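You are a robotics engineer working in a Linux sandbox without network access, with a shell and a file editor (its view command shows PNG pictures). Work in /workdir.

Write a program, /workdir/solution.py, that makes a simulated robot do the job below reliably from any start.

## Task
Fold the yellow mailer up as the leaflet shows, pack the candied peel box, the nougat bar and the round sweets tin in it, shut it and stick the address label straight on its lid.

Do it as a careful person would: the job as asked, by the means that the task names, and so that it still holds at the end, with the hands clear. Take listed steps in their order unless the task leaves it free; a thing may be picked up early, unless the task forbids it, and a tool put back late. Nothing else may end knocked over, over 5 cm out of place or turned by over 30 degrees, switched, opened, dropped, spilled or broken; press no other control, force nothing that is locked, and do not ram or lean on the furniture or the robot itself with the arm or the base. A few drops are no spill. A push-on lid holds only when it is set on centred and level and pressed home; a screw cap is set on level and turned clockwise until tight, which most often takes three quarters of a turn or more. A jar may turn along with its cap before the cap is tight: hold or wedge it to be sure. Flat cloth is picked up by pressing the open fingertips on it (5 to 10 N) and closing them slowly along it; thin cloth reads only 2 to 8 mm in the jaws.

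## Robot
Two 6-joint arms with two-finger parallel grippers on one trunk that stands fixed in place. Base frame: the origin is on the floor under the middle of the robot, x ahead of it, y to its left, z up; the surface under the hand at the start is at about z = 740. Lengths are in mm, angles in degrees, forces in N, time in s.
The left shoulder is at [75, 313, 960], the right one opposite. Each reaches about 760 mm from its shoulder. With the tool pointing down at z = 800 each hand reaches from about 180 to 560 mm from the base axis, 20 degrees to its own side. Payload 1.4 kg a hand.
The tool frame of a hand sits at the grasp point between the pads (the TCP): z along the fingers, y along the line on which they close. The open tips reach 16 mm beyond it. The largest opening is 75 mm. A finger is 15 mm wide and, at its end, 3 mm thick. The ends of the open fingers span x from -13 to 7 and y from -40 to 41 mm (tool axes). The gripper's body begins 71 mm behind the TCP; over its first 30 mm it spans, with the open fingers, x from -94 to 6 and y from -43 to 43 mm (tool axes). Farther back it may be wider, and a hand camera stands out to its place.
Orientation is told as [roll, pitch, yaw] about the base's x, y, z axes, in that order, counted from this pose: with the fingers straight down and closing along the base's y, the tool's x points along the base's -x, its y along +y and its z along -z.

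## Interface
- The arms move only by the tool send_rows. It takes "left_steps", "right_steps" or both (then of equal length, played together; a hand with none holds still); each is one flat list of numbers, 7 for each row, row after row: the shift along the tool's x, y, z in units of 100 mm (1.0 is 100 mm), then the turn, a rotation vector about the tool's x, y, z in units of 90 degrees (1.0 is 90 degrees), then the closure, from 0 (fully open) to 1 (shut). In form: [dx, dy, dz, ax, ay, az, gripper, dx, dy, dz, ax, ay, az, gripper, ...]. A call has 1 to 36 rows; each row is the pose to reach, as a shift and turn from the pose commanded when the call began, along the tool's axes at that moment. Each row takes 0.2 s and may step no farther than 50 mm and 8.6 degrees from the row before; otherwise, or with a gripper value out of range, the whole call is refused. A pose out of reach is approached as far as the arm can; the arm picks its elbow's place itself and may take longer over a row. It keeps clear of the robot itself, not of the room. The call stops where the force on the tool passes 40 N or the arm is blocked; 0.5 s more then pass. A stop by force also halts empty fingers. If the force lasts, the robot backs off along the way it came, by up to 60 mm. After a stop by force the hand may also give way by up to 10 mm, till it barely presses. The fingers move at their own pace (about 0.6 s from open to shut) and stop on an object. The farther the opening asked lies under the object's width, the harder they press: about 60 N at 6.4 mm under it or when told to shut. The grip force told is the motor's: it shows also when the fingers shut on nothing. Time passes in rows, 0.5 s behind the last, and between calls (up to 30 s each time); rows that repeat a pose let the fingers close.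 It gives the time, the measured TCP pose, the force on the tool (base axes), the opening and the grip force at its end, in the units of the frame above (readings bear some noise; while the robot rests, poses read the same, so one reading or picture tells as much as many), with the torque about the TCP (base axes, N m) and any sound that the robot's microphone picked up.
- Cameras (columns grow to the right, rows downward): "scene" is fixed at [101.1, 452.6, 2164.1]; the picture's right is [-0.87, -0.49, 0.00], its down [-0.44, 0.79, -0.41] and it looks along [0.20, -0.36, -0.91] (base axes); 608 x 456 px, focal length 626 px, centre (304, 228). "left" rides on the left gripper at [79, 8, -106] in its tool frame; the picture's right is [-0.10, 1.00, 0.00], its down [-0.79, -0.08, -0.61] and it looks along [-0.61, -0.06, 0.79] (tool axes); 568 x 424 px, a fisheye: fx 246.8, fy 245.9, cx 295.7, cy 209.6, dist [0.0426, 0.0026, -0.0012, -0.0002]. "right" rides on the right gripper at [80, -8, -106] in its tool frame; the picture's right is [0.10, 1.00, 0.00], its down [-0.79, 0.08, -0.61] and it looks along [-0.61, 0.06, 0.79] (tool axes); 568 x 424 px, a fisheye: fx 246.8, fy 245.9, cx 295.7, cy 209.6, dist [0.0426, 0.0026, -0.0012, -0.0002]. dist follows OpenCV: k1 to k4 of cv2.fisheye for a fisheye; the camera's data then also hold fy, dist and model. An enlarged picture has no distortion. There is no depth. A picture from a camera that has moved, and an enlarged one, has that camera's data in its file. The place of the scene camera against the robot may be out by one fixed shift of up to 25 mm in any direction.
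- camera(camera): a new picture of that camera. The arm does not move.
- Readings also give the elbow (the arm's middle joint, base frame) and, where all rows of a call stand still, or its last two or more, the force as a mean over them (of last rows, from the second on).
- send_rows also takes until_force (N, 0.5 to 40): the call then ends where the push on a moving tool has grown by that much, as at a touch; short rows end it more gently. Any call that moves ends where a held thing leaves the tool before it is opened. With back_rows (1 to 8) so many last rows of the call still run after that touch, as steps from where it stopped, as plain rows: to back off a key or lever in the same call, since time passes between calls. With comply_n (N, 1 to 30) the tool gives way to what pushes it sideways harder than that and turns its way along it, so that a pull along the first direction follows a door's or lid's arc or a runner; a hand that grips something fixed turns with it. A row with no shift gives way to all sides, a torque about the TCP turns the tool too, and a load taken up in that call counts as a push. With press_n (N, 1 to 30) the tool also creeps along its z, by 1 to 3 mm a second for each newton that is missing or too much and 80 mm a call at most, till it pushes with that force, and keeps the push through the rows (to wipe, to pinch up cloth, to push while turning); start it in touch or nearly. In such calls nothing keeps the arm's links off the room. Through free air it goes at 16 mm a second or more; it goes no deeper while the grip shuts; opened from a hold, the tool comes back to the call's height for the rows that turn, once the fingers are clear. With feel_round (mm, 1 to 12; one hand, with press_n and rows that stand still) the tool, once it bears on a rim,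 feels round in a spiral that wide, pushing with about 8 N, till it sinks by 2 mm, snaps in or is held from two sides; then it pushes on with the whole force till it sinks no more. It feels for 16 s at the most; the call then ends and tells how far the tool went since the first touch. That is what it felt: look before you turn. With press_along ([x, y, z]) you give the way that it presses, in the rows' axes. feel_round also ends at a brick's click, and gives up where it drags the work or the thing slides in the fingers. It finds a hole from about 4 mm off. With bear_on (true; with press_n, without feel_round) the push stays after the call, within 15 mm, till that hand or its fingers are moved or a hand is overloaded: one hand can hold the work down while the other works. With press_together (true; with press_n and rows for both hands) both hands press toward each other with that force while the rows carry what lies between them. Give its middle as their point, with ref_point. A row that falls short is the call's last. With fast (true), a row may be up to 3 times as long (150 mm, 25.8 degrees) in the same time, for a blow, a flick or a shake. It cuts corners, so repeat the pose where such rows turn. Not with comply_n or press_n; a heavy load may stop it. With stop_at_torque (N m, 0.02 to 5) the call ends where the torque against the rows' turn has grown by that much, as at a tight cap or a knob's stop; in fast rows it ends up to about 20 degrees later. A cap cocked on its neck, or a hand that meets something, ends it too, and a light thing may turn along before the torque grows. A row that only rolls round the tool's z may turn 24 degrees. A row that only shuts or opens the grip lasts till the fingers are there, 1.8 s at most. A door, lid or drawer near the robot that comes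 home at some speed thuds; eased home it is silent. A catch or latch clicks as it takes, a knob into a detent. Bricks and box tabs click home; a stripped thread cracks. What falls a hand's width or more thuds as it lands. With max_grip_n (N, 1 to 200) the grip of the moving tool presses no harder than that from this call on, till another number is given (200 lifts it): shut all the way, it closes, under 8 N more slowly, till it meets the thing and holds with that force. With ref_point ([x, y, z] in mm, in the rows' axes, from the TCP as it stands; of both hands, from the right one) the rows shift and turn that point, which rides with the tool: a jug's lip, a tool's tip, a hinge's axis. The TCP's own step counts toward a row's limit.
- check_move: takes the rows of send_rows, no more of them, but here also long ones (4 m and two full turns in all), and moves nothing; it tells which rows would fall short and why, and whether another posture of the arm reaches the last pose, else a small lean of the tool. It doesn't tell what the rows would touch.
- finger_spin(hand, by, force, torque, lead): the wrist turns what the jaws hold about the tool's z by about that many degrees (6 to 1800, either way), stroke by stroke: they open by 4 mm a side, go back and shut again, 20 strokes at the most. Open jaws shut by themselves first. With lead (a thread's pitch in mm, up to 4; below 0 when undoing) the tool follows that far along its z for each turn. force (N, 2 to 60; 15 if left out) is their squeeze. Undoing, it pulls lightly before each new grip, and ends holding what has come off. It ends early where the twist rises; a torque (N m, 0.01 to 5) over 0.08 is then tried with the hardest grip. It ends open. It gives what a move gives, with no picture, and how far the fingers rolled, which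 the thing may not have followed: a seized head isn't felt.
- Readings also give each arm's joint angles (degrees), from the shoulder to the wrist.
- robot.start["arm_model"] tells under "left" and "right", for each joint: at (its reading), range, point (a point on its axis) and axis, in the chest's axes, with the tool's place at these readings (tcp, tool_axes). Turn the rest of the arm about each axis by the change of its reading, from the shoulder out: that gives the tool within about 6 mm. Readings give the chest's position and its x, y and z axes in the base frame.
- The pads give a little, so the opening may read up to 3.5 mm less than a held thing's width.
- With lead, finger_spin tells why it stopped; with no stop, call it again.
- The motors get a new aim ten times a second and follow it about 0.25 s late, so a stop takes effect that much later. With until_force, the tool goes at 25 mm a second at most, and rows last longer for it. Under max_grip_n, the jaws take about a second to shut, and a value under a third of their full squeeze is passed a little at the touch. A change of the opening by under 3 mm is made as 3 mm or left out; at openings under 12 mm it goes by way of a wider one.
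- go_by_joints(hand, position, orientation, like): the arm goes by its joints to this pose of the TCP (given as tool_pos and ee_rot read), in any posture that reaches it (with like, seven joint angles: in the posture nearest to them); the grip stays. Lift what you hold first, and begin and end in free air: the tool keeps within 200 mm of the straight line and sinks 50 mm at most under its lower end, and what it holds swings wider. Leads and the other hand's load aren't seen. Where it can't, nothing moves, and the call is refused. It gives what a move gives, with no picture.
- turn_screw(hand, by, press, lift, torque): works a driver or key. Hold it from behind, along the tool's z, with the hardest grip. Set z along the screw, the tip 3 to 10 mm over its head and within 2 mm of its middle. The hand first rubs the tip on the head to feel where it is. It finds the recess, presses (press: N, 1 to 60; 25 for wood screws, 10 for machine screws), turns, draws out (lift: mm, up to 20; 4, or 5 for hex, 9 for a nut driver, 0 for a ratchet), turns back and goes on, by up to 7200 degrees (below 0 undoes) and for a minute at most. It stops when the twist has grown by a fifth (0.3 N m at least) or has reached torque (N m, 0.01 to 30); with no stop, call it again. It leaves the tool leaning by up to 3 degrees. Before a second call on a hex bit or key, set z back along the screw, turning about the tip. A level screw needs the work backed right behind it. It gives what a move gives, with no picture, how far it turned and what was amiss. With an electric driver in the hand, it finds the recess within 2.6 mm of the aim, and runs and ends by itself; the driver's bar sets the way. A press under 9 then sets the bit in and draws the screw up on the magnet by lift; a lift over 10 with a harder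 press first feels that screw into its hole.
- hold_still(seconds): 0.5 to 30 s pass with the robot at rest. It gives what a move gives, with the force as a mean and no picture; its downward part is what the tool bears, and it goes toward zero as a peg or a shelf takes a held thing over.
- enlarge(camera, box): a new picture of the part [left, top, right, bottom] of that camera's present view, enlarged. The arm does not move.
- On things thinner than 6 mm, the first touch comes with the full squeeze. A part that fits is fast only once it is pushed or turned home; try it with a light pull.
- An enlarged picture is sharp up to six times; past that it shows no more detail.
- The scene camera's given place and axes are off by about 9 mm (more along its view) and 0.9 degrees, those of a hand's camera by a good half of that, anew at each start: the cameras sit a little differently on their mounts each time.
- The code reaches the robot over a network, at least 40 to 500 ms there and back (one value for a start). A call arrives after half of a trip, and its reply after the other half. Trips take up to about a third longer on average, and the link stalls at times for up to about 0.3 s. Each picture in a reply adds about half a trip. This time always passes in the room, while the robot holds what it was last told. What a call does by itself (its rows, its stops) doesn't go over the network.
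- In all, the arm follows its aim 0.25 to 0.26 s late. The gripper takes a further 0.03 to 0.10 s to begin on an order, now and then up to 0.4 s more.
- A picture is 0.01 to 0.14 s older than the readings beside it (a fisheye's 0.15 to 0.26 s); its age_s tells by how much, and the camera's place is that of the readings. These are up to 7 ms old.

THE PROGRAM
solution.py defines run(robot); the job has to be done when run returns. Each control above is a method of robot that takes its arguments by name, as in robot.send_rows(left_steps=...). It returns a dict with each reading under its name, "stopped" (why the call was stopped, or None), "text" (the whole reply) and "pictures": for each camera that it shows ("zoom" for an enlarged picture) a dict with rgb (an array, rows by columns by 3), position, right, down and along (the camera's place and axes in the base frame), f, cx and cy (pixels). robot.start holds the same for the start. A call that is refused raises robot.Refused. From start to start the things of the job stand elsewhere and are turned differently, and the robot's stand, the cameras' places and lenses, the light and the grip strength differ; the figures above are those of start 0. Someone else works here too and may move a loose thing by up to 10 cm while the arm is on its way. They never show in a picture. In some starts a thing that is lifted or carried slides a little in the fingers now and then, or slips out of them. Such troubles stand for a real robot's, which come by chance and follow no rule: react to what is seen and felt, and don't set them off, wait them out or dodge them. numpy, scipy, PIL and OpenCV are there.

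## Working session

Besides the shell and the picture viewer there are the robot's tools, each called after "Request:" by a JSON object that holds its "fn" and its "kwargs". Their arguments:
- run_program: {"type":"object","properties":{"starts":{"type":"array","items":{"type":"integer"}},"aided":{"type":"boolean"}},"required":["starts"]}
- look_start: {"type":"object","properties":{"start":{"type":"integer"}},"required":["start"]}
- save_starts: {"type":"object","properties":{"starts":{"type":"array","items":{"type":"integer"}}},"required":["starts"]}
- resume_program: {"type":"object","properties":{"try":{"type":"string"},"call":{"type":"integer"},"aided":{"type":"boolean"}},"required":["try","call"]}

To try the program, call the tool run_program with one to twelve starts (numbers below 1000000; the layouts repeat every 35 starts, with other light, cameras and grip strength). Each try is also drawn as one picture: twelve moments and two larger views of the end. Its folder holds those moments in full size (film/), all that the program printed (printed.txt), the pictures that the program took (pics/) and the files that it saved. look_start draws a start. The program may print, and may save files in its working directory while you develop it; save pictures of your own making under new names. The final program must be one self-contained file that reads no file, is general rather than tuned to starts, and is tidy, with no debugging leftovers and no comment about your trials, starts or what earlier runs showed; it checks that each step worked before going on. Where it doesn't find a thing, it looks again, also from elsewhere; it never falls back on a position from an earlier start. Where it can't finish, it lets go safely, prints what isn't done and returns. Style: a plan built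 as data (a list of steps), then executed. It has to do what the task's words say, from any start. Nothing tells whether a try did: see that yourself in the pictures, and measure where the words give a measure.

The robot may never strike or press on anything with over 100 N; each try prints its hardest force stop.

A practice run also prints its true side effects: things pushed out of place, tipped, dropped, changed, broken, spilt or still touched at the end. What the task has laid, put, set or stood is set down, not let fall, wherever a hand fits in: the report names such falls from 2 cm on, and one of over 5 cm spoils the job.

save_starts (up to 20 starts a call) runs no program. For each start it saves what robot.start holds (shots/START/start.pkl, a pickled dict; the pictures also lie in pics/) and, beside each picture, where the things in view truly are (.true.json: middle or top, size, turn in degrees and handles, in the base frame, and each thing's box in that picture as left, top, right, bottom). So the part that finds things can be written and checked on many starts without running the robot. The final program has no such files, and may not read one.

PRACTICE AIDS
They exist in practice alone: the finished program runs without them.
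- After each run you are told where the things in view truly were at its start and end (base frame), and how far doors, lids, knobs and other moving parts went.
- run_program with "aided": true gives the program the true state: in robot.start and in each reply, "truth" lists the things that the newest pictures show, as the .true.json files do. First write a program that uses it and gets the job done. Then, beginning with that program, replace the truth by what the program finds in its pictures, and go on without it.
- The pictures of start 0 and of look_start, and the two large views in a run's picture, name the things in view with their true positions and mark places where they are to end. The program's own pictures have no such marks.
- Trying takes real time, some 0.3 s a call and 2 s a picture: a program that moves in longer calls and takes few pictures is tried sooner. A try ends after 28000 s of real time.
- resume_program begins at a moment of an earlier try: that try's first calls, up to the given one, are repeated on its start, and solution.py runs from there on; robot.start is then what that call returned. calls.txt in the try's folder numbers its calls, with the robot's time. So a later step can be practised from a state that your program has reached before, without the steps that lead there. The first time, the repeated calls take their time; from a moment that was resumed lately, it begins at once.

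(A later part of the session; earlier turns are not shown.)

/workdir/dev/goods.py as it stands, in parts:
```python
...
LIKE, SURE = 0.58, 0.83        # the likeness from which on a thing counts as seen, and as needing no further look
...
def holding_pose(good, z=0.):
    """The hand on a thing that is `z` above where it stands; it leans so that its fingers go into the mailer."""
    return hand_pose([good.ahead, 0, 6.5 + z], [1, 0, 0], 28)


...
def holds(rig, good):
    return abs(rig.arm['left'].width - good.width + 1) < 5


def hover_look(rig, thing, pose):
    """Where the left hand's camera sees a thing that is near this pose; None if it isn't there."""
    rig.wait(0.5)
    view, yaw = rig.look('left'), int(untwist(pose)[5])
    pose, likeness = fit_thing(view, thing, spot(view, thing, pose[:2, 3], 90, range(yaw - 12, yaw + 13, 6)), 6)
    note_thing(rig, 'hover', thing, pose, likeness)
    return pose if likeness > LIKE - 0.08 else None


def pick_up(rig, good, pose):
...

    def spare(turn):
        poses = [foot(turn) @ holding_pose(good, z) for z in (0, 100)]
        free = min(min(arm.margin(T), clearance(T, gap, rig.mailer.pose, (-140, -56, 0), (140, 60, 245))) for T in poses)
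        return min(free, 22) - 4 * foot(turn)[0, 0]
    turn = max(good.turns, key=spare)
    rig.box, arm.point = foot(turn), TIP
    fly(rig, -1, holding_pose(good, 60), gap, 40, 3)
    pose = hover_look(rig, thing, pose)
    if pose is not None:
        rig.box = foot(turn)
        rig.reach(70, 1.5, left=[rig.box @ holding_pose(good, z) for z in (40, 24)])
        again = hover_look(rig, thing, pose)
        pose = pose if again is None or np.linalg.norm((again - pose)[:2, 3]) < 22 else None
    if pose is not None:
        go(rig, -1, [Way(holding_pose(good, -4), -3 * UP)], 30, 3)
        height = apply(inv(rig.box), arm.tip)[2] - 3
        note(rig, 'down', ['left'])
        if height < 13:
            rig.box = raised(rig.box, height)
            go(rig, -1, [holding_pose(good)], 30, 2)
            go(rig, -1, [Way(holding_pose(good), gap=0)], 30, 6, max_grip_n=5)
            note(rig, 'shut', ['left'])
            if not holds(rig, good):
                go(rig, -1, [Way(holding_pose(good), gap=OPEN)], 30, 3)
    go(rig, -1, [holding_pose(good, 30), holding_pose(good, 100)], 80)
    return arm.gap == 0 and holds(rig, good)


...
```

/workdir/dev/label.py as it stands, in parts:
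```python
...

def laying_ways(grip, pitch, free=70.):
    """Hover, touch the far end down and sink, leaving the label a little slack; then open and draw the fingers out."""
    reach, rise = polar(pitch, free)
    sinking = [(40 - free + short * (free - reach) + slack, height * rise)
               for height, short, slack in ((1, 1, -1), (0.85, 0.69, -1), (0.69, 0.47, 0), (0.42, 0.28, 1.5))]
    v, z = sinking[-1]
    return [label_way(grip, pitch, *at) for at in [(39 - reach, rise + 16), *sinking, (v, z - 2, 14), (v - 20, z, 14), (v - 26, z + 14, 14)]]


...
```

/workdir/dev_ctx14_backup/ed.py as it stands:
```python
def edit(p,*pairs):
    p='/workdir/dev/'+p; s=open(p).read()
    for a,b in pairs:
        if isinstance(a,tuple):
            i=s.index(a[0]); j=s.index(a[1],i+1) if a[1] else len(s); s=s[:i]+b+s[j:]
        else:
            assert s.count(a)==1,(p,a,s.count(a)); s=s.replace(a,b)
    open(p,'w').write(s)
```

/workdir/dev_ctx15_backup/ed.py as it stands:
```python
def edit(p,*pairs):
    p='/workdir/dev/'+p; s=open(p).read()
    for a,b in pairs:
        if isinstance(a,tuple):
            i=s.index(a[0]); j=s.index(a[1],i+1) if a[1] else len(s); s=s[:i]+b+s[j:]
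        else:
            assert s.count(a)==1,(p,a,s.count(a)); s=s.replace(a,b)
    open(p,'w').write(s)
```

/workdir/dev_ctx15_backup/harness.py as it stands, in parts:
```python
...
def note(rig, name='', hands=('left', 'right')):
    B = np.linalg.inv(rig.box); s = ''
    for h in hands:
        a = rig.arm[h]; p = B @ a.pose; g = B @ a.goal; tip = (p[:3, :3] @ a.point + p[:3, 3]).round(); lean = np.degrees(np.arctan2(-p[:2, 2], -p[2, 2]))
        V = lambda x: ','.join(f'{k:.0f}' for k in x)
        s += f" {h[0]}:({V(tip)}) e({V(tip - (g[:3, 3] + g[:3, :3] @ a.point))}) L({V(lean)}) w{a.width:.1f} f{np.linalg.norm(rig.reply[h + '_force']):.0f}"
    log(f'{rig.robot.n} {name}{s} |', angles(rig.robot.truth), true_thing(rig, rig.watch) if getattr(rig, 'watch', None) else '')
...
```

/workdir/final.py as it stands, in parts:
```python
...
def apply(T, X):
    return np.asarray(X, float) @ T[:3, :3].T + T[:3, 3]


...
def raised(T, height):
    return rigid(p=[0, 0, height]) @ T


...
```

```bash
cd /workdir && cat dev/fold.py
```

```text
from mailer import *
from harness import note, log, note_thing, note_sight, save

HAND = {1: 'right', -1: 'left'}
UP = np.array([0, 0, 1.])


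def see(rig, **guesses):
    """Look at the mailer. For each crease that has moved, give the angle that it should have, and how far off that may be."""
    state = rig.mailer.state
    angles = {name: state.get(name, 0) if angle is None else angle for name, (angle, _) in guesses.items()}
    for lost in (False, True, True):
        state.update(angles)
        if lost:
            locate(rig, 115, {})
        before = rig.mailer.pose
        share = locate(rig, 20, {name: span for name, (_, span) in guesses.items()})
        rig.box = rig.mailer.pose
        note_sight(rig, guesses, share)
        if share > 0.7 and distance(before, rig.box)[0] < 24:
            return state
    raise Trouble('the mailer is not to be seen')


def placed(rig, ways):
    """Waypoints given in the mailer's frame, in the base frame."""
    ways = [w if isinstance(w, Way) else Way(w) for w in ways]
    return [w._replace(pose=rig.box @ w.pose, force=rig.box[:3, :3] @ np.array(w.force, float)) for w in ways]


def go(rig, side, ways, speed=70, settle=0, **options):
    rig.move(speed, settle, options, **{HAND[side]: placed(rig, ways)})


def raised(T, height):
    return rigid(p=[0, 0, height]) @ T


def moved(T, u=0., v=0., z=0.):
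    return rigid(p=[u, v, z]) @ T


def travel(rig, side, poses, gap):
    rig.reach(220, 45, {'max_grip_n': 40}, **{HAND[side]: [Way(P, gap=gap) for P in rig.route(HAND[side], *(rig.box @ T for T in poses))]})


def fly(rig, side, pose, gap, height=60, within=1.5, out=0, via=()):
    """Go through free air to a pose in the mailer's frame, coming in from `height` above it and `out` to the side."""
    travel(rig, side, [*via, moved(pose, side * out, 0, height)], gap)
    rig.reach(110, within, **{HAND[side]: rig.box @ pose})


def leave(rig, side, height=70, out=30):
    arm = rig.arm[HAND[side]]
    rig.move(120, **{arm.hand: [arm.goal, rigid(p=rig.box[:3, 0] * side * out + UP * height) @ arm.goal]})


def park(rig, *sides):
    rig.move(250, **{HAND[side]: rig.route(HAND[side], park_pose(HAND[side])) for side in sides})


def room(rig, side, poses):
    return min(rig.arm[HAND[side]].margin(rig.box @ T) for T in poses)


def hold_base(rig, side, force=22):
    """Press the base on the table with both fingertips."""
    arm = rig.arm[HAND[side]]
    arm.point = np.array([6, 0, 16.])
    at = lambda z: hand_pose([side * 50, 4, z], [side, 0, 0], side * 35, -7, arm.point)
    fly(rig, side, at(22), 30, 70, 2.5, 0, [moved(at(22), side * 130, -15, 90)])
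    go(rig, side, [at(1), Way(at(1), -force * UP)], 30)


def let_go_base(rig, side):
    T = inv(rig.box) @ rig.arm[HAND[side]].goal
    go(rig, side, [T, moved(T, 0, 0, 15), moved(T, side * 40, -5, 90), moved(T, side * 150, -20, 110)], 120)
    park(rig, side)


def hold_flap(rig, side, v=0, force=24):
    """Press the flat side wall on the table, clear of all that the front and back walls sweep."""
    rig.arm[HAND[side]].point = TIP
    at = lambda z: aim([side * 155, v, z], side, 28)
    fly(rig, side, at(28), 0, within=2.5)
    go(rig, side, [at(3), Way(at(3), -force * UP)], 30)


def slide(rig, path, at, push):
    """Slide the mailer through these poses between the shut fingers of both hands. `at(side, off, z)` is a hand's pose `off` the
    mailer and `z` higher, and `push(side)` its push."""
    both = lambda ways: {hand: placed(rig, ways(side)) for side, hand in HAND.items()}
    for arm in rig.arm.values():
        arm.point = TIP
    rig.reach(220, 45, **{hand: [Way(P, gap=0) for P in rig.route(hand, rig.box @ at(side, 9, 90))] for side, hand in HAND.items()})
    rig.reach(110, 2.5, **both(lambda side: [at(side, 7, 18)]))
    rig.move(28, 1, **both(lambda side: [at(side, 7, 0), Way(at(side, 7, 0), push(side) * UP), Way(at(side, 0, 0), push(side))]))
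    note(rig, 'pressed')
    paths = {}
    for side, hand in HAND.items():
        poses = [T @ at(side, 0, 0) for T in (rig.box, between(rig.box, path[0], 0.2), *path)]
        ahead = np.diff([T[:3, 3] for T in poses], axis=0)
        paths[hand] = [Way(T, (T @ inv(at(side, 0, 0)))[:3, :3] @ push(side) + (0.3 - 0.3 * push(side)[2]) * d / max(np.linalg.norm(d), 2))
                       for T, d in zip(poses[1:], ahead)]
    rig.move(45, 2, **paths)
    rig.box = rig.mailer.pose = path[-1]
    note(rig, 'lag')
    rig.move(1, 3, **both(lambda side: [Way(at(side, 0, 0.8), push(side) * [0.4, 0.4, 0])]))
    note(rig, 'slid')
    rig.move(90, **both(lambda side: [at(side, 5, 1), at(side, 12, 40), at(side, 12, 100)]))
    park(rig, 1, -1)


def within(value, low, high):
    return np.clip(value, low, high) if low < high else (low + high) / 2


def slide_blank(rig, target):
    """Slide the flat blank by two of its inner corners, and keep it within the room for folding on the way."""
    low = min(rig.right + 8, apply(target, BLANK)[:, 1].min())
    far, high = np.maximum([rig.far, rig.left - 8], apply(target, BLANK).max(0)[:2])
    path = [moved(T, min(far - x.max(), 0), within(0, low - y.min(), high - y.max()))
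            for T in (between(rig.box, target, t) for t in (0.05, 0.25, 0.5, 0.75, 1)) for x, y, _ in [apply(T, BLANK).T]]
    corner = lambda way: lambda side, off, z: hand_pose([side * (143.5 + off), way * side * (57.5 + off), z], [side, 0, 0])
    way = max((1, -1), key=lambda way: min(12, *(rig.arm[HAND[side]].margin(T @ corner(way)(side, 9, z)) for side in HAND for z in (0, 90)
                                                 for T in (rig.box, target))) - way * untwist(inv(rig.box) @ target)[5] / 100)
    slide(rig, path, corner(way), lambda side: np.array([-side * 2.2, -way * side * 1.2, -3]))


def peel(rig, mirrors, pivot, out, straight, squeeze, weight, shove, top):
    """Raise a flat flap: one fingertip holds the card at the crease, the other finger's pad takes the flap's edge along. The places are
    given for the mailer's right half, and `mirrors` tells which halves will do. The hand does it that can lean farthest."""
    def pose(mirror, lean, z=CARD):
        way, edge = np.array([mirror * out[0], out[1], 0.]), np.array([mirror * straight[0], straight[1], 0.])
        inner = np.array([0, -(OPEN / 2 + 1.2) * np.sign(np.cross(-UP, edge) @ way), 16])
        return hand_pose([mirror * pivot[0], pivot[1], z], edge, *(-lean * way[:2]), inner), inner, way
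    spare = {(lean, s, m): room(rig, s, [pose(m, -2)[0], pose(m, lean)[0]])
             for s in HAND for m in mirrors if s == m or len(mirrors) == 1 for lean in range(20, top + 1, 5)}
    top, side, mirror = max(spare, key=lambda how: how[0] + 100 * min(spare[how] - 7, 0) + spare[how] / 100 + 6 * how[1] * how[2])
    arm, at = rig.arm[HAND[side]], lambda lean, z=CARD: pose(mirror, lean, z)[0]
    _, inner, way = pose(mirror, 0)
    push = -weight * UP - shove * way
    arm.point = inner * [1, 0.4, 1]
    travel(rig, side, [moved(at(5, 90), *-35 * way), moved(at(0, 45), *-20 * way)], OPEN)
    rig.reach(90, 1, **{arm.hand: rig.box @ at(-2, 22)})
    go(rig, side, [Way(at(-2), -2 * UP), Way(at(-2), 0.7 * push)], 30, 1)
    note(rig, 'down', [arm.hand])
    go(rig, side, [Way(at(-2), push, 0)], 30, 4, max_grip_n=squeeze)
    arm.point = inner
    note(rig, 'shut', [arm.hand])
    for lean in (-0.5, 1, 3):       # slowly, for the outer finger only gets to the edge once it comes free of the table
        go(rig, side, [Way(at(lean), push)], 6, 1)
    note(rig, 'edge', [arm.hand])
    top = top if arm.width > 55 else 10
    go(rig, side, [Way(at(lean), push) for lean in np.linspace(5, top, 6)], 45, 2 if top > 45 else 25)
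    held = top > 10 and arm.width > 45
    note(rig, f'top {top}', [arm.hand])
    go(rig, side, [Way(at(top), 0.6 * push), Way(at(top), 0.6 * push, OPEN)], 40, 2)
    go(rig, side, [at(top, 5), at(top - 3, 30), at(max(top - 15, 20), 80)], 120)
    park(rig, side)
    return held


def polar(angle, r):
    return r * np.cos(np.radians(angle)), r * np.sin(np.radians(angle))


def back_wall_pose(side, angle, azimuth=0.):
    """The shut fingers behind the lid: at first under its far corner, and once it is upright with their tips on its face."""
    along = np.interp(angle, [15, 50, 90, 130, 145], [178, 164, 146, 118, 102])
    behind = np.interp(angle, [15, 50, 90, 130], [40, 31, 7, 6])
    (a, b), (c, d) = polar(angle, along), polar(angle - 90, behind)
    return aim([side * np.interp(angle, [15, 35], [50, 38]), 54 + a + c + np.interp(angle, [15, 75], [17, 0]), b + d + 1.4], side,
               np.interp(angle, [15, 35, 100, 160], [42, 50, 50, 35]), np.interp(angle, [30, 75], [azimuth, 0]), np.interp(angle, [110, 160], [0, 50]))


def under_lid_pose(side, azimuth, u, z):
    return aim([side * u, 251, z], side, 40, azimuth)


def choose_back_wall_hand(rig):
    """Which hand gets under the lid's far corner, and how far it has to lean toward the robot for that."""
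    return max(((side, azimuth) for azimuth in (-30, -38, -46) for side in (-1, 1)),
               key=lambda how: min(12, room(rig, how[0], [under_lid_pose(*how, 86, 104), under_lid_pose(*how, 60, 8)])))


def fold_back_wall(rig, side, azimuth, top=147):
    arm = rig.arm[HAND[side]]
    arm.point = TIP
    at = lambda u, z: under_lid_pose(side, azimuth, u, z)
    way = lambda a: Way(back_wall_pose(side, a, azimuth), (0, *polar(a + 90, 1.5)))
    fly(rig, side, at(86, 9), 0, 95, 2.5)
    go(rig, side, [at(60, 8)], 50); note(rig, 'under', [arm.hand])
    go(rig, side, [way(a) for a in (20, 28, 35, 50, 60, 70, 80, 90, 100, 110, 120, 130, 138, top)], 80, 2); note(rig, 'top')
    rig.wait(25); note(rig, 'dwelt')
    back = [back_wall_pose(side, a) for a in (138, 125, 110, 95)]
    go(rig, side, back + [aim([side * 60, 85, 150], side, 50), aim([side * 168, 95, 170], side, 35)], 110); note(rig, 'off')


def front_wall_way(side, angle):
    """The outer finger's pad on the front wall's edge, and from upright on its tip on the wall's face."""
    v, z = np.array([np.interp(angle, [8, 20, 40, 60, 90, 120, 150, 170], row) for row in
                     ([-126, -122, -110, -90, -57, -27, -5, 2], [2.5, 13, 35, 51, 56, 52, 32, 12])])
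    gap = np.interp(angle, [110, 150], [36, 14])
    return Way(hand_pose([-side * 35, v, z], [side, 0, 0], side * 28, np.interp(angle, [0, 90], [-18, -12]), [6, side * gap / 2, 16]), gap=gap)


def fold_front_wall(rig, side, start, top=145):
    arm = rig.arm[HAND[side]]
    arm.point = np.array([6, side * 18, 16.])
    first = front_wall_way(side, start)
    fly(rig, side, rigid(p=[0, -14, 0]) @ raised(first.pose, max(6 - apply(first.pose, arm.point)[2], 0)), first.gap, 70, 2)
    note(rig, 'beside', [arm.hand])
    go(rig, side, [front_wall_way(side, a)._replace(force=(0, *polar(90 - a, 2.5)) if a > 45 else (0, 2, 1.5)) for a in (start, 40, 60, 90, 120, top) if a >= start], 50, 2); note(rig, 'top')
    rig.wait(25); note(rig, 'dwelt')
    go(rig, side, [front_wall_way(side, a) for a in (120, 90)] + [rigid(p=[0, -25, 30]) @ front_wall_way(side, 90).pose], 90); note(rig, 'off')
    leave(rig, side, 50, 60)


def push_away(rig, x):
    """Push the blank away from the robot by the raised ends of its side walls."""
    at = lambda side, v, z: hand_pose([side * 224, v, z], [side, 0, 0])
    far = x - rig.box[0, 3]
    for hand in HANDS:
        rig.arm[hand].point = TIP
    rig.reach(220, 45, **{hand: [Way(P, gap=0) for P in rig.route(hand, rig.box @ at(side, -64, 90))] for side, hand in HAND.items()})
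    rig.reach(110, 1.5, **{hand: rig.box @ at(side, -64, 7) for side, hand in HAND.items()})
    rig.move(50, 2, **{hand: placed(rig, [at(side, far - 53, 7)]) for side, hand in HAND.items()})
    rig.move(120, **{hand: placed(rig, [at(side, far - 62, 12), at(side, far - 66, 110)]) for side, hand in HAND.items()})
    rig.mailer.state['x'] = x
    rig.box = rig.mailer.pose


def ear_pose(side, end, wall, angle, off=0.):
    """The shut fingertips on the outer face of an ear that stands at this angle to its wall."""
    (c, s), (a, b) = polar(wall, 1), polar(angle, 1)
    up, inward, out = np.array([0, end * c, s]), np.array([0, -end * s, c]), np.array([side, 0, 0])
    height = np.interp(angle, [100, 150], [26 if end > 0 else 17, 18])
    radius = np.interp(angle, [0, 50, 110, 150], [32, 28, 31, 35] if end > 0 else [38, 37, 34, 33])
    tip = [side * 84.9, end * 54, 1.4] + height * up + radius * (a * out + b * inward) + (6.5 + off) * (b * out - a * inward)
    turn = np.interp(angle, [0, 30, 60, 90, 120, 150], [0, 0, -12, -25, -35, -42] if end > 0 else [-5, -9, -14, -18, -18, -18])
    return aim(tip, side, 50 - off / 2, turn)


def bend(rig, side, pose, axis, angles, force):
    """Sweep a flap round its crease. The push turns with the flap, and is made up for what the fingertip lags."""
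    arm, size = rig.arm[HAND[side]], np.linalg.norm(force)
    ahead = lambda angle: rot(axis, angle) @ force / np.linalg.norm(force)
    for first, last in zip(angles, angles[1:]):
        part, way = np.linspace(first, last, 3), rig.box[:3, :3] @ ahead(last)
        for _ in range(4):
            go(rig, side, [Way(pose(a), size * ahead(a)) for a in part], 60, 2)
            lag = arm.lag @ way
            note(rig, f'bend {last} F {size:.1f}', [arm.hand])
            if abs(lag) > 6:
                size = np.clip(size + 0.7 * lag / (way @ arm.softness @ way), 1.5, 9)
            if lag < 6:
                break
            part = part[-1:]


def fold_ear(rig, side, end, top=158):
    """Sweep an ear round with the shut fingers, far enough for it to stay square to its wall."""
    arm = rig.arm[HAND[side]]
    arm.point = TIP
    wall = rig.mailer.state['B' if end > 0 else 'F']
    at = lambda angle, off=0.: ear_pose(side, end, wall + np.interp(angle, [0, 60, 130], [3, 3, -7]), angle, off)
    fly(rig, side, moved(at(0, 14), side * 28, 0, 30), 0, 60, 4)
    rig.reach(90, 2.5, **{arm.hand: rig.box @ at(0, 14)})
    bend(rig, side, at, (0, 0, -side * end), (0, 40, 80, 120, top), (0, -1.5 * end, 0))
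    rig.wait(2)
    go(rig, side, [at(a) for a in (140, 120, 100, 80)] + [aim([side * 125, end * 5, 50], side, 50, -15), aim([side * 175, 0, 85], side, 50, -5)], 110); note(rig, 'ear off', [arm.hand])


def set_upright(rig, side):
    """Push the back and front walls upright again, after their ears have drawn them outward."""
    arm, state = rig.arm[HAND[side]], rig.mailer.state
    arm.point = TIP
    back = lambda u, v: aim([side * u, v, 100], side, np.interp(u, [90, 180], [50, 36]), np.interp(v, [62, 130], [4, -16]) - np.interp(u, [90, 180], [0, 12]))
    front = lambda v: hand_pose([side * 55, v, 55], [side, 0, 0], side * 28, -14)
    far = 86 + 100 / np.tan(np.radians(state['B']))
    fly(rig, side, back(160, far), 0, 0, 8, 15, [back(185, 60)])
    go(rig, side, [back(66, far), Way(back(66, far - 20), (0, -1, 0)), Way(back(66, 57), (0, -1, 0))], 70, 3); note(rig, 'B upright', [arm.hand])
    go(rig, side, [back(66, 95), back(165, 100), back(188, 90), back(188, -20)], 120); note(rig, 'off', [arm.hand])
    far = -80 - 55 / np.tan(np.radians(state['F']))
    fly(rig, side, front(far), 0, 45, 6, 90)
    go(rig, side, [Way(front(far + 15), (0, 1, 0)), Way(front(-56), (0, 1, 0))], 70, 3); note(rig, 'F upright', [arm.hand])
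    go(rig, side, [front(-85), moved(front(-90), side * 60, 0, 45), moved(front(-60), side * 160, 0, 45)], 120); note(rig, 'off', [arm.hand])


# The way round a side wall: the inner fingertip's u, v and z, the hand's lean and the jaws' opening.
ROLL_PATH = [(247, -4, 7, 20, 0), (235, -4, 7, 20, 0), (220, -4, 20, 28, 0), (192, -4, 43, 42, 0), (161, -6, 76, 46, 20),
             (120, -11, 104, 48, 60), (85, -15, 112, 48, 75), (62, -16, 107, 48, 75), (46, -16, 96, 42, 73), (39, -16, 75, 30, 65),
             (44, -12, 52, 15, 54), (56, -6, 36, 5, 39), (70, -4, 29, 0, 23)]


def roll_way(side, u, v, z, lean, gap):
    return Way(hand_pose([side * u, v, z], [0, -1, 0], side * lean, np.interp(u, [120, 220], [-30, -20]), [0, side * gap / 2, 16]), gap=gap)


def roll_side(rig, side):
    """Raise a side wall, roll its inner wall over the ears and pinch the tabs toward their slots."""
    arm = rig.arm[HAND[side]]
    arm.point = TIP
    ways = [roll_way(side, *p) for p in ROLL_PATH]
    fly(rig, side, ways[0].pose, 0, 70, 1.5)
    steps = np.diff(np.array(ROLL_PATH)[:, :3], axis=0) * [side, 0, 1]
    ways = [way._replace(force=1.2 * d / np.linalg.norm(d)) for way, d in zip(ways[1:], steps)]
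    for part in (ways[:5], ways[5:7]):
        go(rig, side, part, 60, 1); note(rig, 'roll', [arm.hand])
    for nearer in (0, 9, 16):       # where the hand catches on the lid's edge, it goes back and passes farther from it
        for first, last, shift in ((6, 9, nearer), (9, 10, nearer / 2), (10, 12, 0)):
            go(rig, side, [way._replace(pose=moved(way.pose, 0, -shift)) for way in ways[first:last]], 60, 1); note(rig, 'roll', [arm.hand])
            if np.linalg.norm(arm.lag) > 21:
                go(rig, side, [Way(way.pose, gap=way.gap) for way in ways[last - 1:5:-1]], 60)
                break
        else:
            return
    raise Trouble('a side wall does not roll over')


PALM = np.array([6, 0, -60.])


def wall_pose(side, z, lean=0.):
    """The jaws astride a side wall, with the edge of the palm at this height; `lean` swings the fingertips outward."""
    return hand_pose([side * 84.5, -41, z], [0, -1, 0], -side * lean, -27, PALM)


def press_wall(rig, side, force, gap=None, rows=0, lean=0., **options):
    go(rig, side, [Way(wall_pose(side, 77, lean), -force * UP, gap)], 30, rows, **options)
    note(rig, f'press {force:.0f} {gap} {lean}', [HAND[side]])


def lock_wall(rig, side):
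    """Press the rolled wall's top with the palm, while the jaws guide its tabs over their slots; tells whether they clicked."""
    clicks, arm = rig.clicks, rig.arm[HAND[side]]
    arm.point = PALM
    go(rig, side, [Way(wall_pose(side, 88), gap=15), Way(wall_pose(side, 77), -3 * UP)], 30)
    for wanted, play in ((31, 0.8), (33, 0.4), (34, 1.2), (34, 0.7)):
        press_wall(rig, side, 3, 0, 8, max_grip_n=20)
        tight = arm.width
        if tight > 20 or np.linalg.norm(arm.lag) > 25:
            return False
        press_wall(rig, side, 3, 14, 1)
        press_wall(rig, side, 3, tight + play, 4)
        press_wall(rig, side, 20)
        force = wanted - 2
        for gap in [tight + play] * 4 + [13, 13, tight, tight, 13, 13, 0, 0, 13, 13]:
            if rig.clicks == clicks:
                press_wall(rig, side, force, gap, 5)
                force = np.clip(force + 0.6 * (wanted - np.linalg.norm(rig.reply[arm.hand + '_force'])), wanted - 6, wanted + 3)
        if rig.clicks > clicks:
            press_wall(rig, side, force, 13, 25)
        press_wall(rig, side, 3)
        if rig.clicks > clicks:
            return True
    return False


def drag(rig, side, target):
    """From astride a locked side wall: grip it and slide the box to this pose."""
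    go(rig, side, [Way(wall_pose(side, 76), gap=0)], 30, 5, max_grip_n=20)
    rig.box = rig.mailer.pose = target
    rig.reach(60, 3, **{HAND[side]: rig.box @ wall_pose(side, 76)})


def let_go_wall(rig, side):
    go(rig, side, [wall_pose(side, 77)], 30)
    go(rig, side, [Way(wall_pose(side, 78), gap=34)], 30, 2)
    go(rig, side, [wall_pose(side, 110), moved(wall_pose(side, 165), 0, -15)], 110)
    park(rig, side)
```

```bash
cd /workdir && cp -r dev dev_ctx16_backup && cd dev && python3 - <<'E'
from ed import edit
edit('goods.py',
('''def hover_look(rig, thing, pose):''','''def hover_look(rig, thing, pose, least):'''),
('''    return pose if likeness > LIKE - 0.08 else None''','''    return pose if likeness > least else None'''),
('''    pose = hover_look(rig, thing, pose)
''','''    pose = hover_look(rig, thing, pose, LIKE - 0.08)
'''),
('''        again = hover_look(rig, thing, pose)
''','''        again = hover_look(rig, thing, pose, LIKE)
'''),
('''        height = apply(inv(rig.box), arm.tip)[2] - 3
        note(rig, 'down', ['left'])
        if height < 13:
            rig.box = raised(rig.box, height)
            go(rig, -1, [holding_pose(good)], 30, 2)
            go(rig, -1, [Way(holding_pose(good), gap=0)], 30, 6, max_grip_n=5)
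            note(rig, 'shut', ['left'])
            if not holds(rig, good):
                go(rig, -1, [Way(holding_pose(good), gap=OPEN)], 30, 3)
''','''        note(rig, 'down', ['left'])
        rig.box = raised(rig.box, apply(inv(rig.box), arm.tip)[2] - 3)
        go(rig, -1, [holding_pose(good)], 30, 2)
        go(rig, -1, [Way(holding_pose(good), gap=0)], 30, 6, max_grip_n=5)
        note(rig, 'shut', ['left'])
        if not holds(rig, good):
            go(rig, -1, [Way(holding_pose(good), gap=OPEN)], 30, 3)
'''))
edit('label.py',
('''def laying_ways(grip, pitch, free=70.):
    """Hover, touch the far end down and sink, leaving the label a little slack; then open and draw the fingers out."""
''','''def laying_ways(grip, pitch):
    """Hover, touch the far end down and sink, leaving the label a little slack; then open and draw the fingers out."""
    free = 73 - grip.taking / 8       # steep jaws take the label deeper
'''))
E
cd .. && grep -n "room\|^== [0-9] " runs/082_start41/log.txt | cut -c1-160; cat dev/steps.py
```

```text
3:== 0 calibrate the arms on the flat mailer call 39 t=69.5 box=356,56,-71,t0
8:room 283.0 -281.0 240.0 646.0
9:== 1 find room for folding call 53 t=89.2 box=356,56,-71,t0
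20:== 2 lift the left side flap call 77 t=144.7 box=343,19,-88,t0 lI=20
31:== 3 lift the right side flap call 104 t=201.8 box=344,17,-88,t0 lI=20 rI=20
38:== 4 lift the front wall call 120 t=239.4 box=343,17,-88,t0 lI=20 rI=20
49:== 5 lift the back wall call 145 t=293.3 box=348,14,-89,t15 lI=20 rI=20
56:== 6 fold the back wall up call 159 t=350.9 box=345,14,-89,t0 lI=20 rI=20
58:== 7 make room at the front wall call 168 t=368.4 box=408,15,-89,t0 lI=20 rI=20
64:== 8 fold the front wall up call 185 t=427.6 box=409,15,-89,t0 lI=20 rI=20
65:== 9 hold the base down call 189 t=438.1 B=77 F=83 box=409,15,-89,t0 rI=20
from label import *

NAME = {1: 'r', -1: 'l'}
BOARD = (150, 240)      # the size of the board under the goods


def calibrate_arms(rig):
    if not survey(rig):
        return False
    log('misfit', rig.debug['misfit'], len(rig.debug['tips']))
    rig.mailer = Mailer(rig.box)
    rig.split = colour_split(rig.zoom(apply(rig.box, BLANK), 14), rig.mailer)
    return True


def measure_room(rig):
    """The room for folding lies between the board under the row of goods and the label's feeder, and from the table's edge as far as the flat mailer reaches now."""
    row = np.array([find(rig, thing, -1)[:2, 3] for thing in (TIN, PEEL, NOUGAT)])
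    label = find(rig, LABEL, 1)
    park(rig, 1, -1)
    rig.left = row[:, 1].mean() - np.abs(np.linalg.svd(row - row.mean(0))[2][0]) @ BOARD / 2
    rig.right = apply(label, [(u, v, 0) for u in FEEDER[:, 0] for v in FEEDER[:, 1]])[:, 1].max()
    rig.near, rig.far = table_edge(rig.look('scene'), rig.box), apply(rig.box, BLANK)[:, 0].max()
    log('room', *np.round([rig.left, rig.right, rig.near, rig.far]))
    return rig.left - rig.right > 400


def place_blank(rig, left, right, nearest):
    """Have the flat mailer lie square, with this much room to the left and right of its middle."""
    x, low, high = max(min(rig.far - 301, 344), nearest, rig.near + 80), rig.right + right, rig.left - left
    y = within(within(-10, rig.right + 305, rig.left - 280), low + 10, high - 10)
    for slack in (0, 2, 6, 10, 14):
        state = see(rig)
        if (-7 - slack / 2 < state['x'] - x < 16 + slack and low - slack < state['y'] < high + slack and abs(state['y'] - y) < 40
                and abs(state['yaw'] + 90) < 5 + slack / 4):
            return
        slide_blank(rig, flat_pose(x, y, -90))
    raise Trouble('the flat mailer does not slide to its place')


def raise_flap(rig, name, room, *how):
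    place_blank(rig, *room)
    held = peel(rig, *how)
    if name == 'B':
        see(rig, B=(12, 8), base=(8, 9))
        return held
    return see(rig, **{name: (15, 16)})[name] > 6 and held


def raise_back_wall(rig):
    side, azimuth = choose_back_wall_hand(rig)
    hold_flap(rig, -side)
    rig.mailer.state['base'] = 0
    see(rig, B=(10, 11))
    fold_back_wall(rig, side, azimuth)
    leave(rig, -side)
    park(rig, 1, -1)
    return see(rig, B=(75, 30), lid=(0, 10))['B'] > 70


def make_room(rig):
    push_away(rig, 400)
    park(rig, 1, -1)
    return see(rig, B=(None, 6), lid=(None, 4))['x'] > 385


def raise_front_wall(rig):
    side = 1 if rig.box[1, 3] > 30 else -1
    hold_flap(rig, -side)
    fold_front_wall(rig, side, max(rig.mailer.state['F'] - 2, 8))
    leave(rig, -side)
    park(rig, 1, -1)
    if see(rig, F=(60, 30), B=(None, 10))['F'] < 66:
        return False
    rig.mailer.state['F'] = 82
    return True


def pin_base(rig):
    hold_base(rig, 1)
    if np.linalg.norm(rig.arm['right'].lag) < 25:
        return True
    let_go_base(rig, 1)
    see(rig)
    return False


def turn_ear_in(rig, side, end, wall, lean):
    """`lean` is the angle that the ear's wall is left at, and how far off that may be."""
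    ear = NAME[side] + wall.lower() + 'e'
    fold_ear(rig, side, end)
    park(rig, side)
    state = see(rig, **{wall: lean, ear: (70, 30)})
    return ear_is_in(rig.zoom(around(apply(rig.box, [side * 90, 0, 0]), 95, TABLE + 60)), state, ear)


def straighten_walls(rig):
    set_upright(rig, -1)
    park(rig, -1)
    return see(rig, F=(84, 2), B=(80, 10))['B'] > 71


def lock_first_side(rig):
    roll_side(rig, -1)
    if not lock_wall(rig, -1):
        raise Trouble('the tabs of a side wall did not click into the base')
    rig.mailer.state.update(lO=90, lT=90, lI=90, lfe=90, lbe=90, F=87, B=87)
    let_go_base(rig, 1)
    see(rig, B=(87, 3))
    drag(rig, -1, flat_pose(400, max(rig.right + 330, 10), -90))
    press_wall(rig, -1, 22, rows=3, lean=4)
    see(rig, B=(87, 3))
    return True


def lock_second_side(rig):
    roll_side(rig, 1)
    if not lock_wall(rig, 1):
        raise Trouble('the tabs of a side wall did not click into the base')
    rig.mailer.state.update(rO=90, rT=90, rI=90, rfe=90, rbe=90, F=90, B=90)
    let_go_wall(rig, 1)
    drag(rig, -1, flat_pose(392, 15, -90))
    let_go_wall(rig, -1)
    return True


def set_lid_upright(rig):
    """A lid that leans over the tray would be in the way of the hand that packs."""
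    lean = see(rig, lid=(4, 10), lW=(0, 15), rW=(0, 15))['lid']
    if lean < 0.5:
        return True
    hold_front(rig, 1)
    hold_lid(rig, -1)
    bend_lid_back(rig, -1, lean + 7)
    let_go_lid(rig, -1)
    let_go_front(rig, 1)
    return see(rig, lid=(0, 10))['lid'] < 3


def take_hold(rig, side, hold, release):
    hold(rig, side)
    if has_card(rig, side):
        return True
    release(rig, side)
    see(rig, lid=(0, 8))
    return False


def turn_flap_in(rig, side, fold, flap, angle):
    fold(rig, side)
    park(rig, side)
    if sticks_out(rig, flap, angle):
        return False
    rig.mailer.state[flap] = angle
    return True


def give_up_hold(rig, side, release):
    release(rig, side)
    if see(rig, lid=(0, 10), tuck=(72, 8), lW=(None, 15), rW=(None, 15))['x'] < rig.near + 40:
        raise Trouble("the mailer has come too near to the table's edge")
    return True


def close_lid(rig):
    state = rig.mailer.state
    hold_wall_top(rig, 1)
    if state['lid'] < 25:
        tip_lid(rig, -1)
    held = np.linalg.norm(rig.arm['right'].lag) < 25
    if held:
        shut_lid(rig, -1)
        state.update(tuck=90, lW=90, rW=90)
    go(rig, 1, [wall_top_pose(1, 77), moved(wall_top_pose(1, 110), 40)])
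    park(rig, 1, -1)
    return (see_lid(rig, 72, 15) if held else see(rig, lid=(32, 4))['lid']) > 60


def latch_lid(rig):
    if rig.mailer.state['lid'] < 87:
        press_lid_home(rig, -1)
        park(rig, -1)
        see_lid(rig, 85, 5)
    return rig.mailer.state['lid'] > 83


PLAN = [
    ('calibrate the arms on the flat mailer', calibrate_arms),
    ('find room for folding', measure_room),
    ('lift the left side flap', raise_flap, 'lI', (256, 246, 330), [-1], (168.5, 0), (1, 0), (0, -1), 8, 15, 2, 45),
    ('lift the right side flap', raise_flap, 'rI', (218, 281, 330), [1], (168.5, 0), (1, 0), (0, -1), 8, 15, 2, 45),
    ('lift the front wall', raise_flap, 'F', (230, 246, 344), [1, -1], (45, -56), (0, -1), (1, 0), 11, 18, 4, 55),
    ('lift the back wall', raise_flap, 'B', (260, 250, 322), [1, -1], (108, 52), (0, 1), (1, 0), 15, 23, 2, 55),
    ('fold the back wall up', raise_back_wall),
    ('make room at the front wall', make_room),
    ('fold the front wall up', raise_front_wall),
    ('hold the base down', pin_base),
    ('fold the left front ear in', turn_ear_in, -1, -1, 'F', (70, 2)),
    ('fold the left back ear in', turn_ear_in, -1, 1, 'B', (65, 18)),
    ('set the walls upright', straighten_walls),
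    ('roll and lock the left side wall', lock_first_side),
    ('fold the right front ear in', turn_ear_in, 1, -1, 'F', (87, 1)),
    ('fold the right back ear in', turn_ear_in, 1, 1, 'B', (87, 3)),
    ('roll and lock the right side wall', lock_second_side),
    ('set the lid upright', set_lid_upright),
    ('pack the round sweets tin', pack, SWEETS_TIN),
    ('pack the candied peel box', pack, PEEL_BOX),
    ('pack the nougat bar', pack, NOUGAT_BAR),
    ('hold the lid upright', take_hold, -1, hold_lid, let_go_lid),
    ('fold the tuck flap in', turn_flap_in, 1, fold_tuck, 'tuck', 72),
    ("fold the lid's right wing in", turn_flap_in, 1, fold_wing, 'rW', 88),
    ('hold the front wall', take_hold, 1, hold_front, let_go_front),
    ('let go of the lid', give_up_hold, -1, let_go_lid),
    ("fold the lid's left wing in", turn_flap_in, -1, fold_wing, 'lW', 88),
    ('let go of the front wall', give_up_hold, 1, let_go_front),
    ('tuck the lid in', close_lid),
    ('press the lid home', latch_lid),
    ('lay the address label on the lid', stick_label),
    ('press the label down', press_label),
]


def let_go(rig):
    """Ease off, set down what a hand carries, open the jaws and draw the hands clear."""
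    for side, hand in HAND.items():
        arm = rig.arm[hand]
        with suppress(Trouble, rig.robot.Refused):
            rig.move(40, 1, **{hand: arm.pose})
            if arm.gap == 0 and arm.width > 25:
                rig.move(25, 0, {'until_force': 12}, **{hand: raised(arm.goal, TABLE + 7 - arm.tip[2])})
            rig.move(40, 3, **{hand: Way(arm.goal, gap=min(arm.width + 50, OPEN) if arm.width > 2 else 14)})
            rig.move(70, **{hand: raised(arm.goal, max(TABLE + 120 - arm.tip[2], 10))})
        with suppress(Trouble, rig.robot.Refused):
            park(rig, side)


def carry_out(rig, step, args, tries=4):
    """Try a step till it tells that it worked. After trouble, only a step that begins with both hands free can be begun anew."""
    free = all(arm.parked for arm in rig.arm.values())
    for left in reversed(range(tries)):
        try:
            if step(rig, *args):
                return
            log('FAILED', step.__name__)
        except (Trouble, rig.robot.Refused):
            log('FAILED', __import__('traceback').format_exc())
            if not (free and left):
                raise
            let_go(rig)
            if rig.mailer:
                see(rig)
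    raise Trouble(f'it did not work in {tries} tries')


def run(robot):
    rig = Rig(robot)
    for done, (what, step, *args) in enumerate(PLAN):
        try:
            carry_out(rig, step, args)
        except (Trouble, robot.Refused) as why:
            let_go(rig)
            print(f'Could not {what}: {why}.', 'Not done:', '; '.join(what for what, *_ in PLAN[done:]))
            return
    print('The mailer is folded, packed, shut and labelled.')
```

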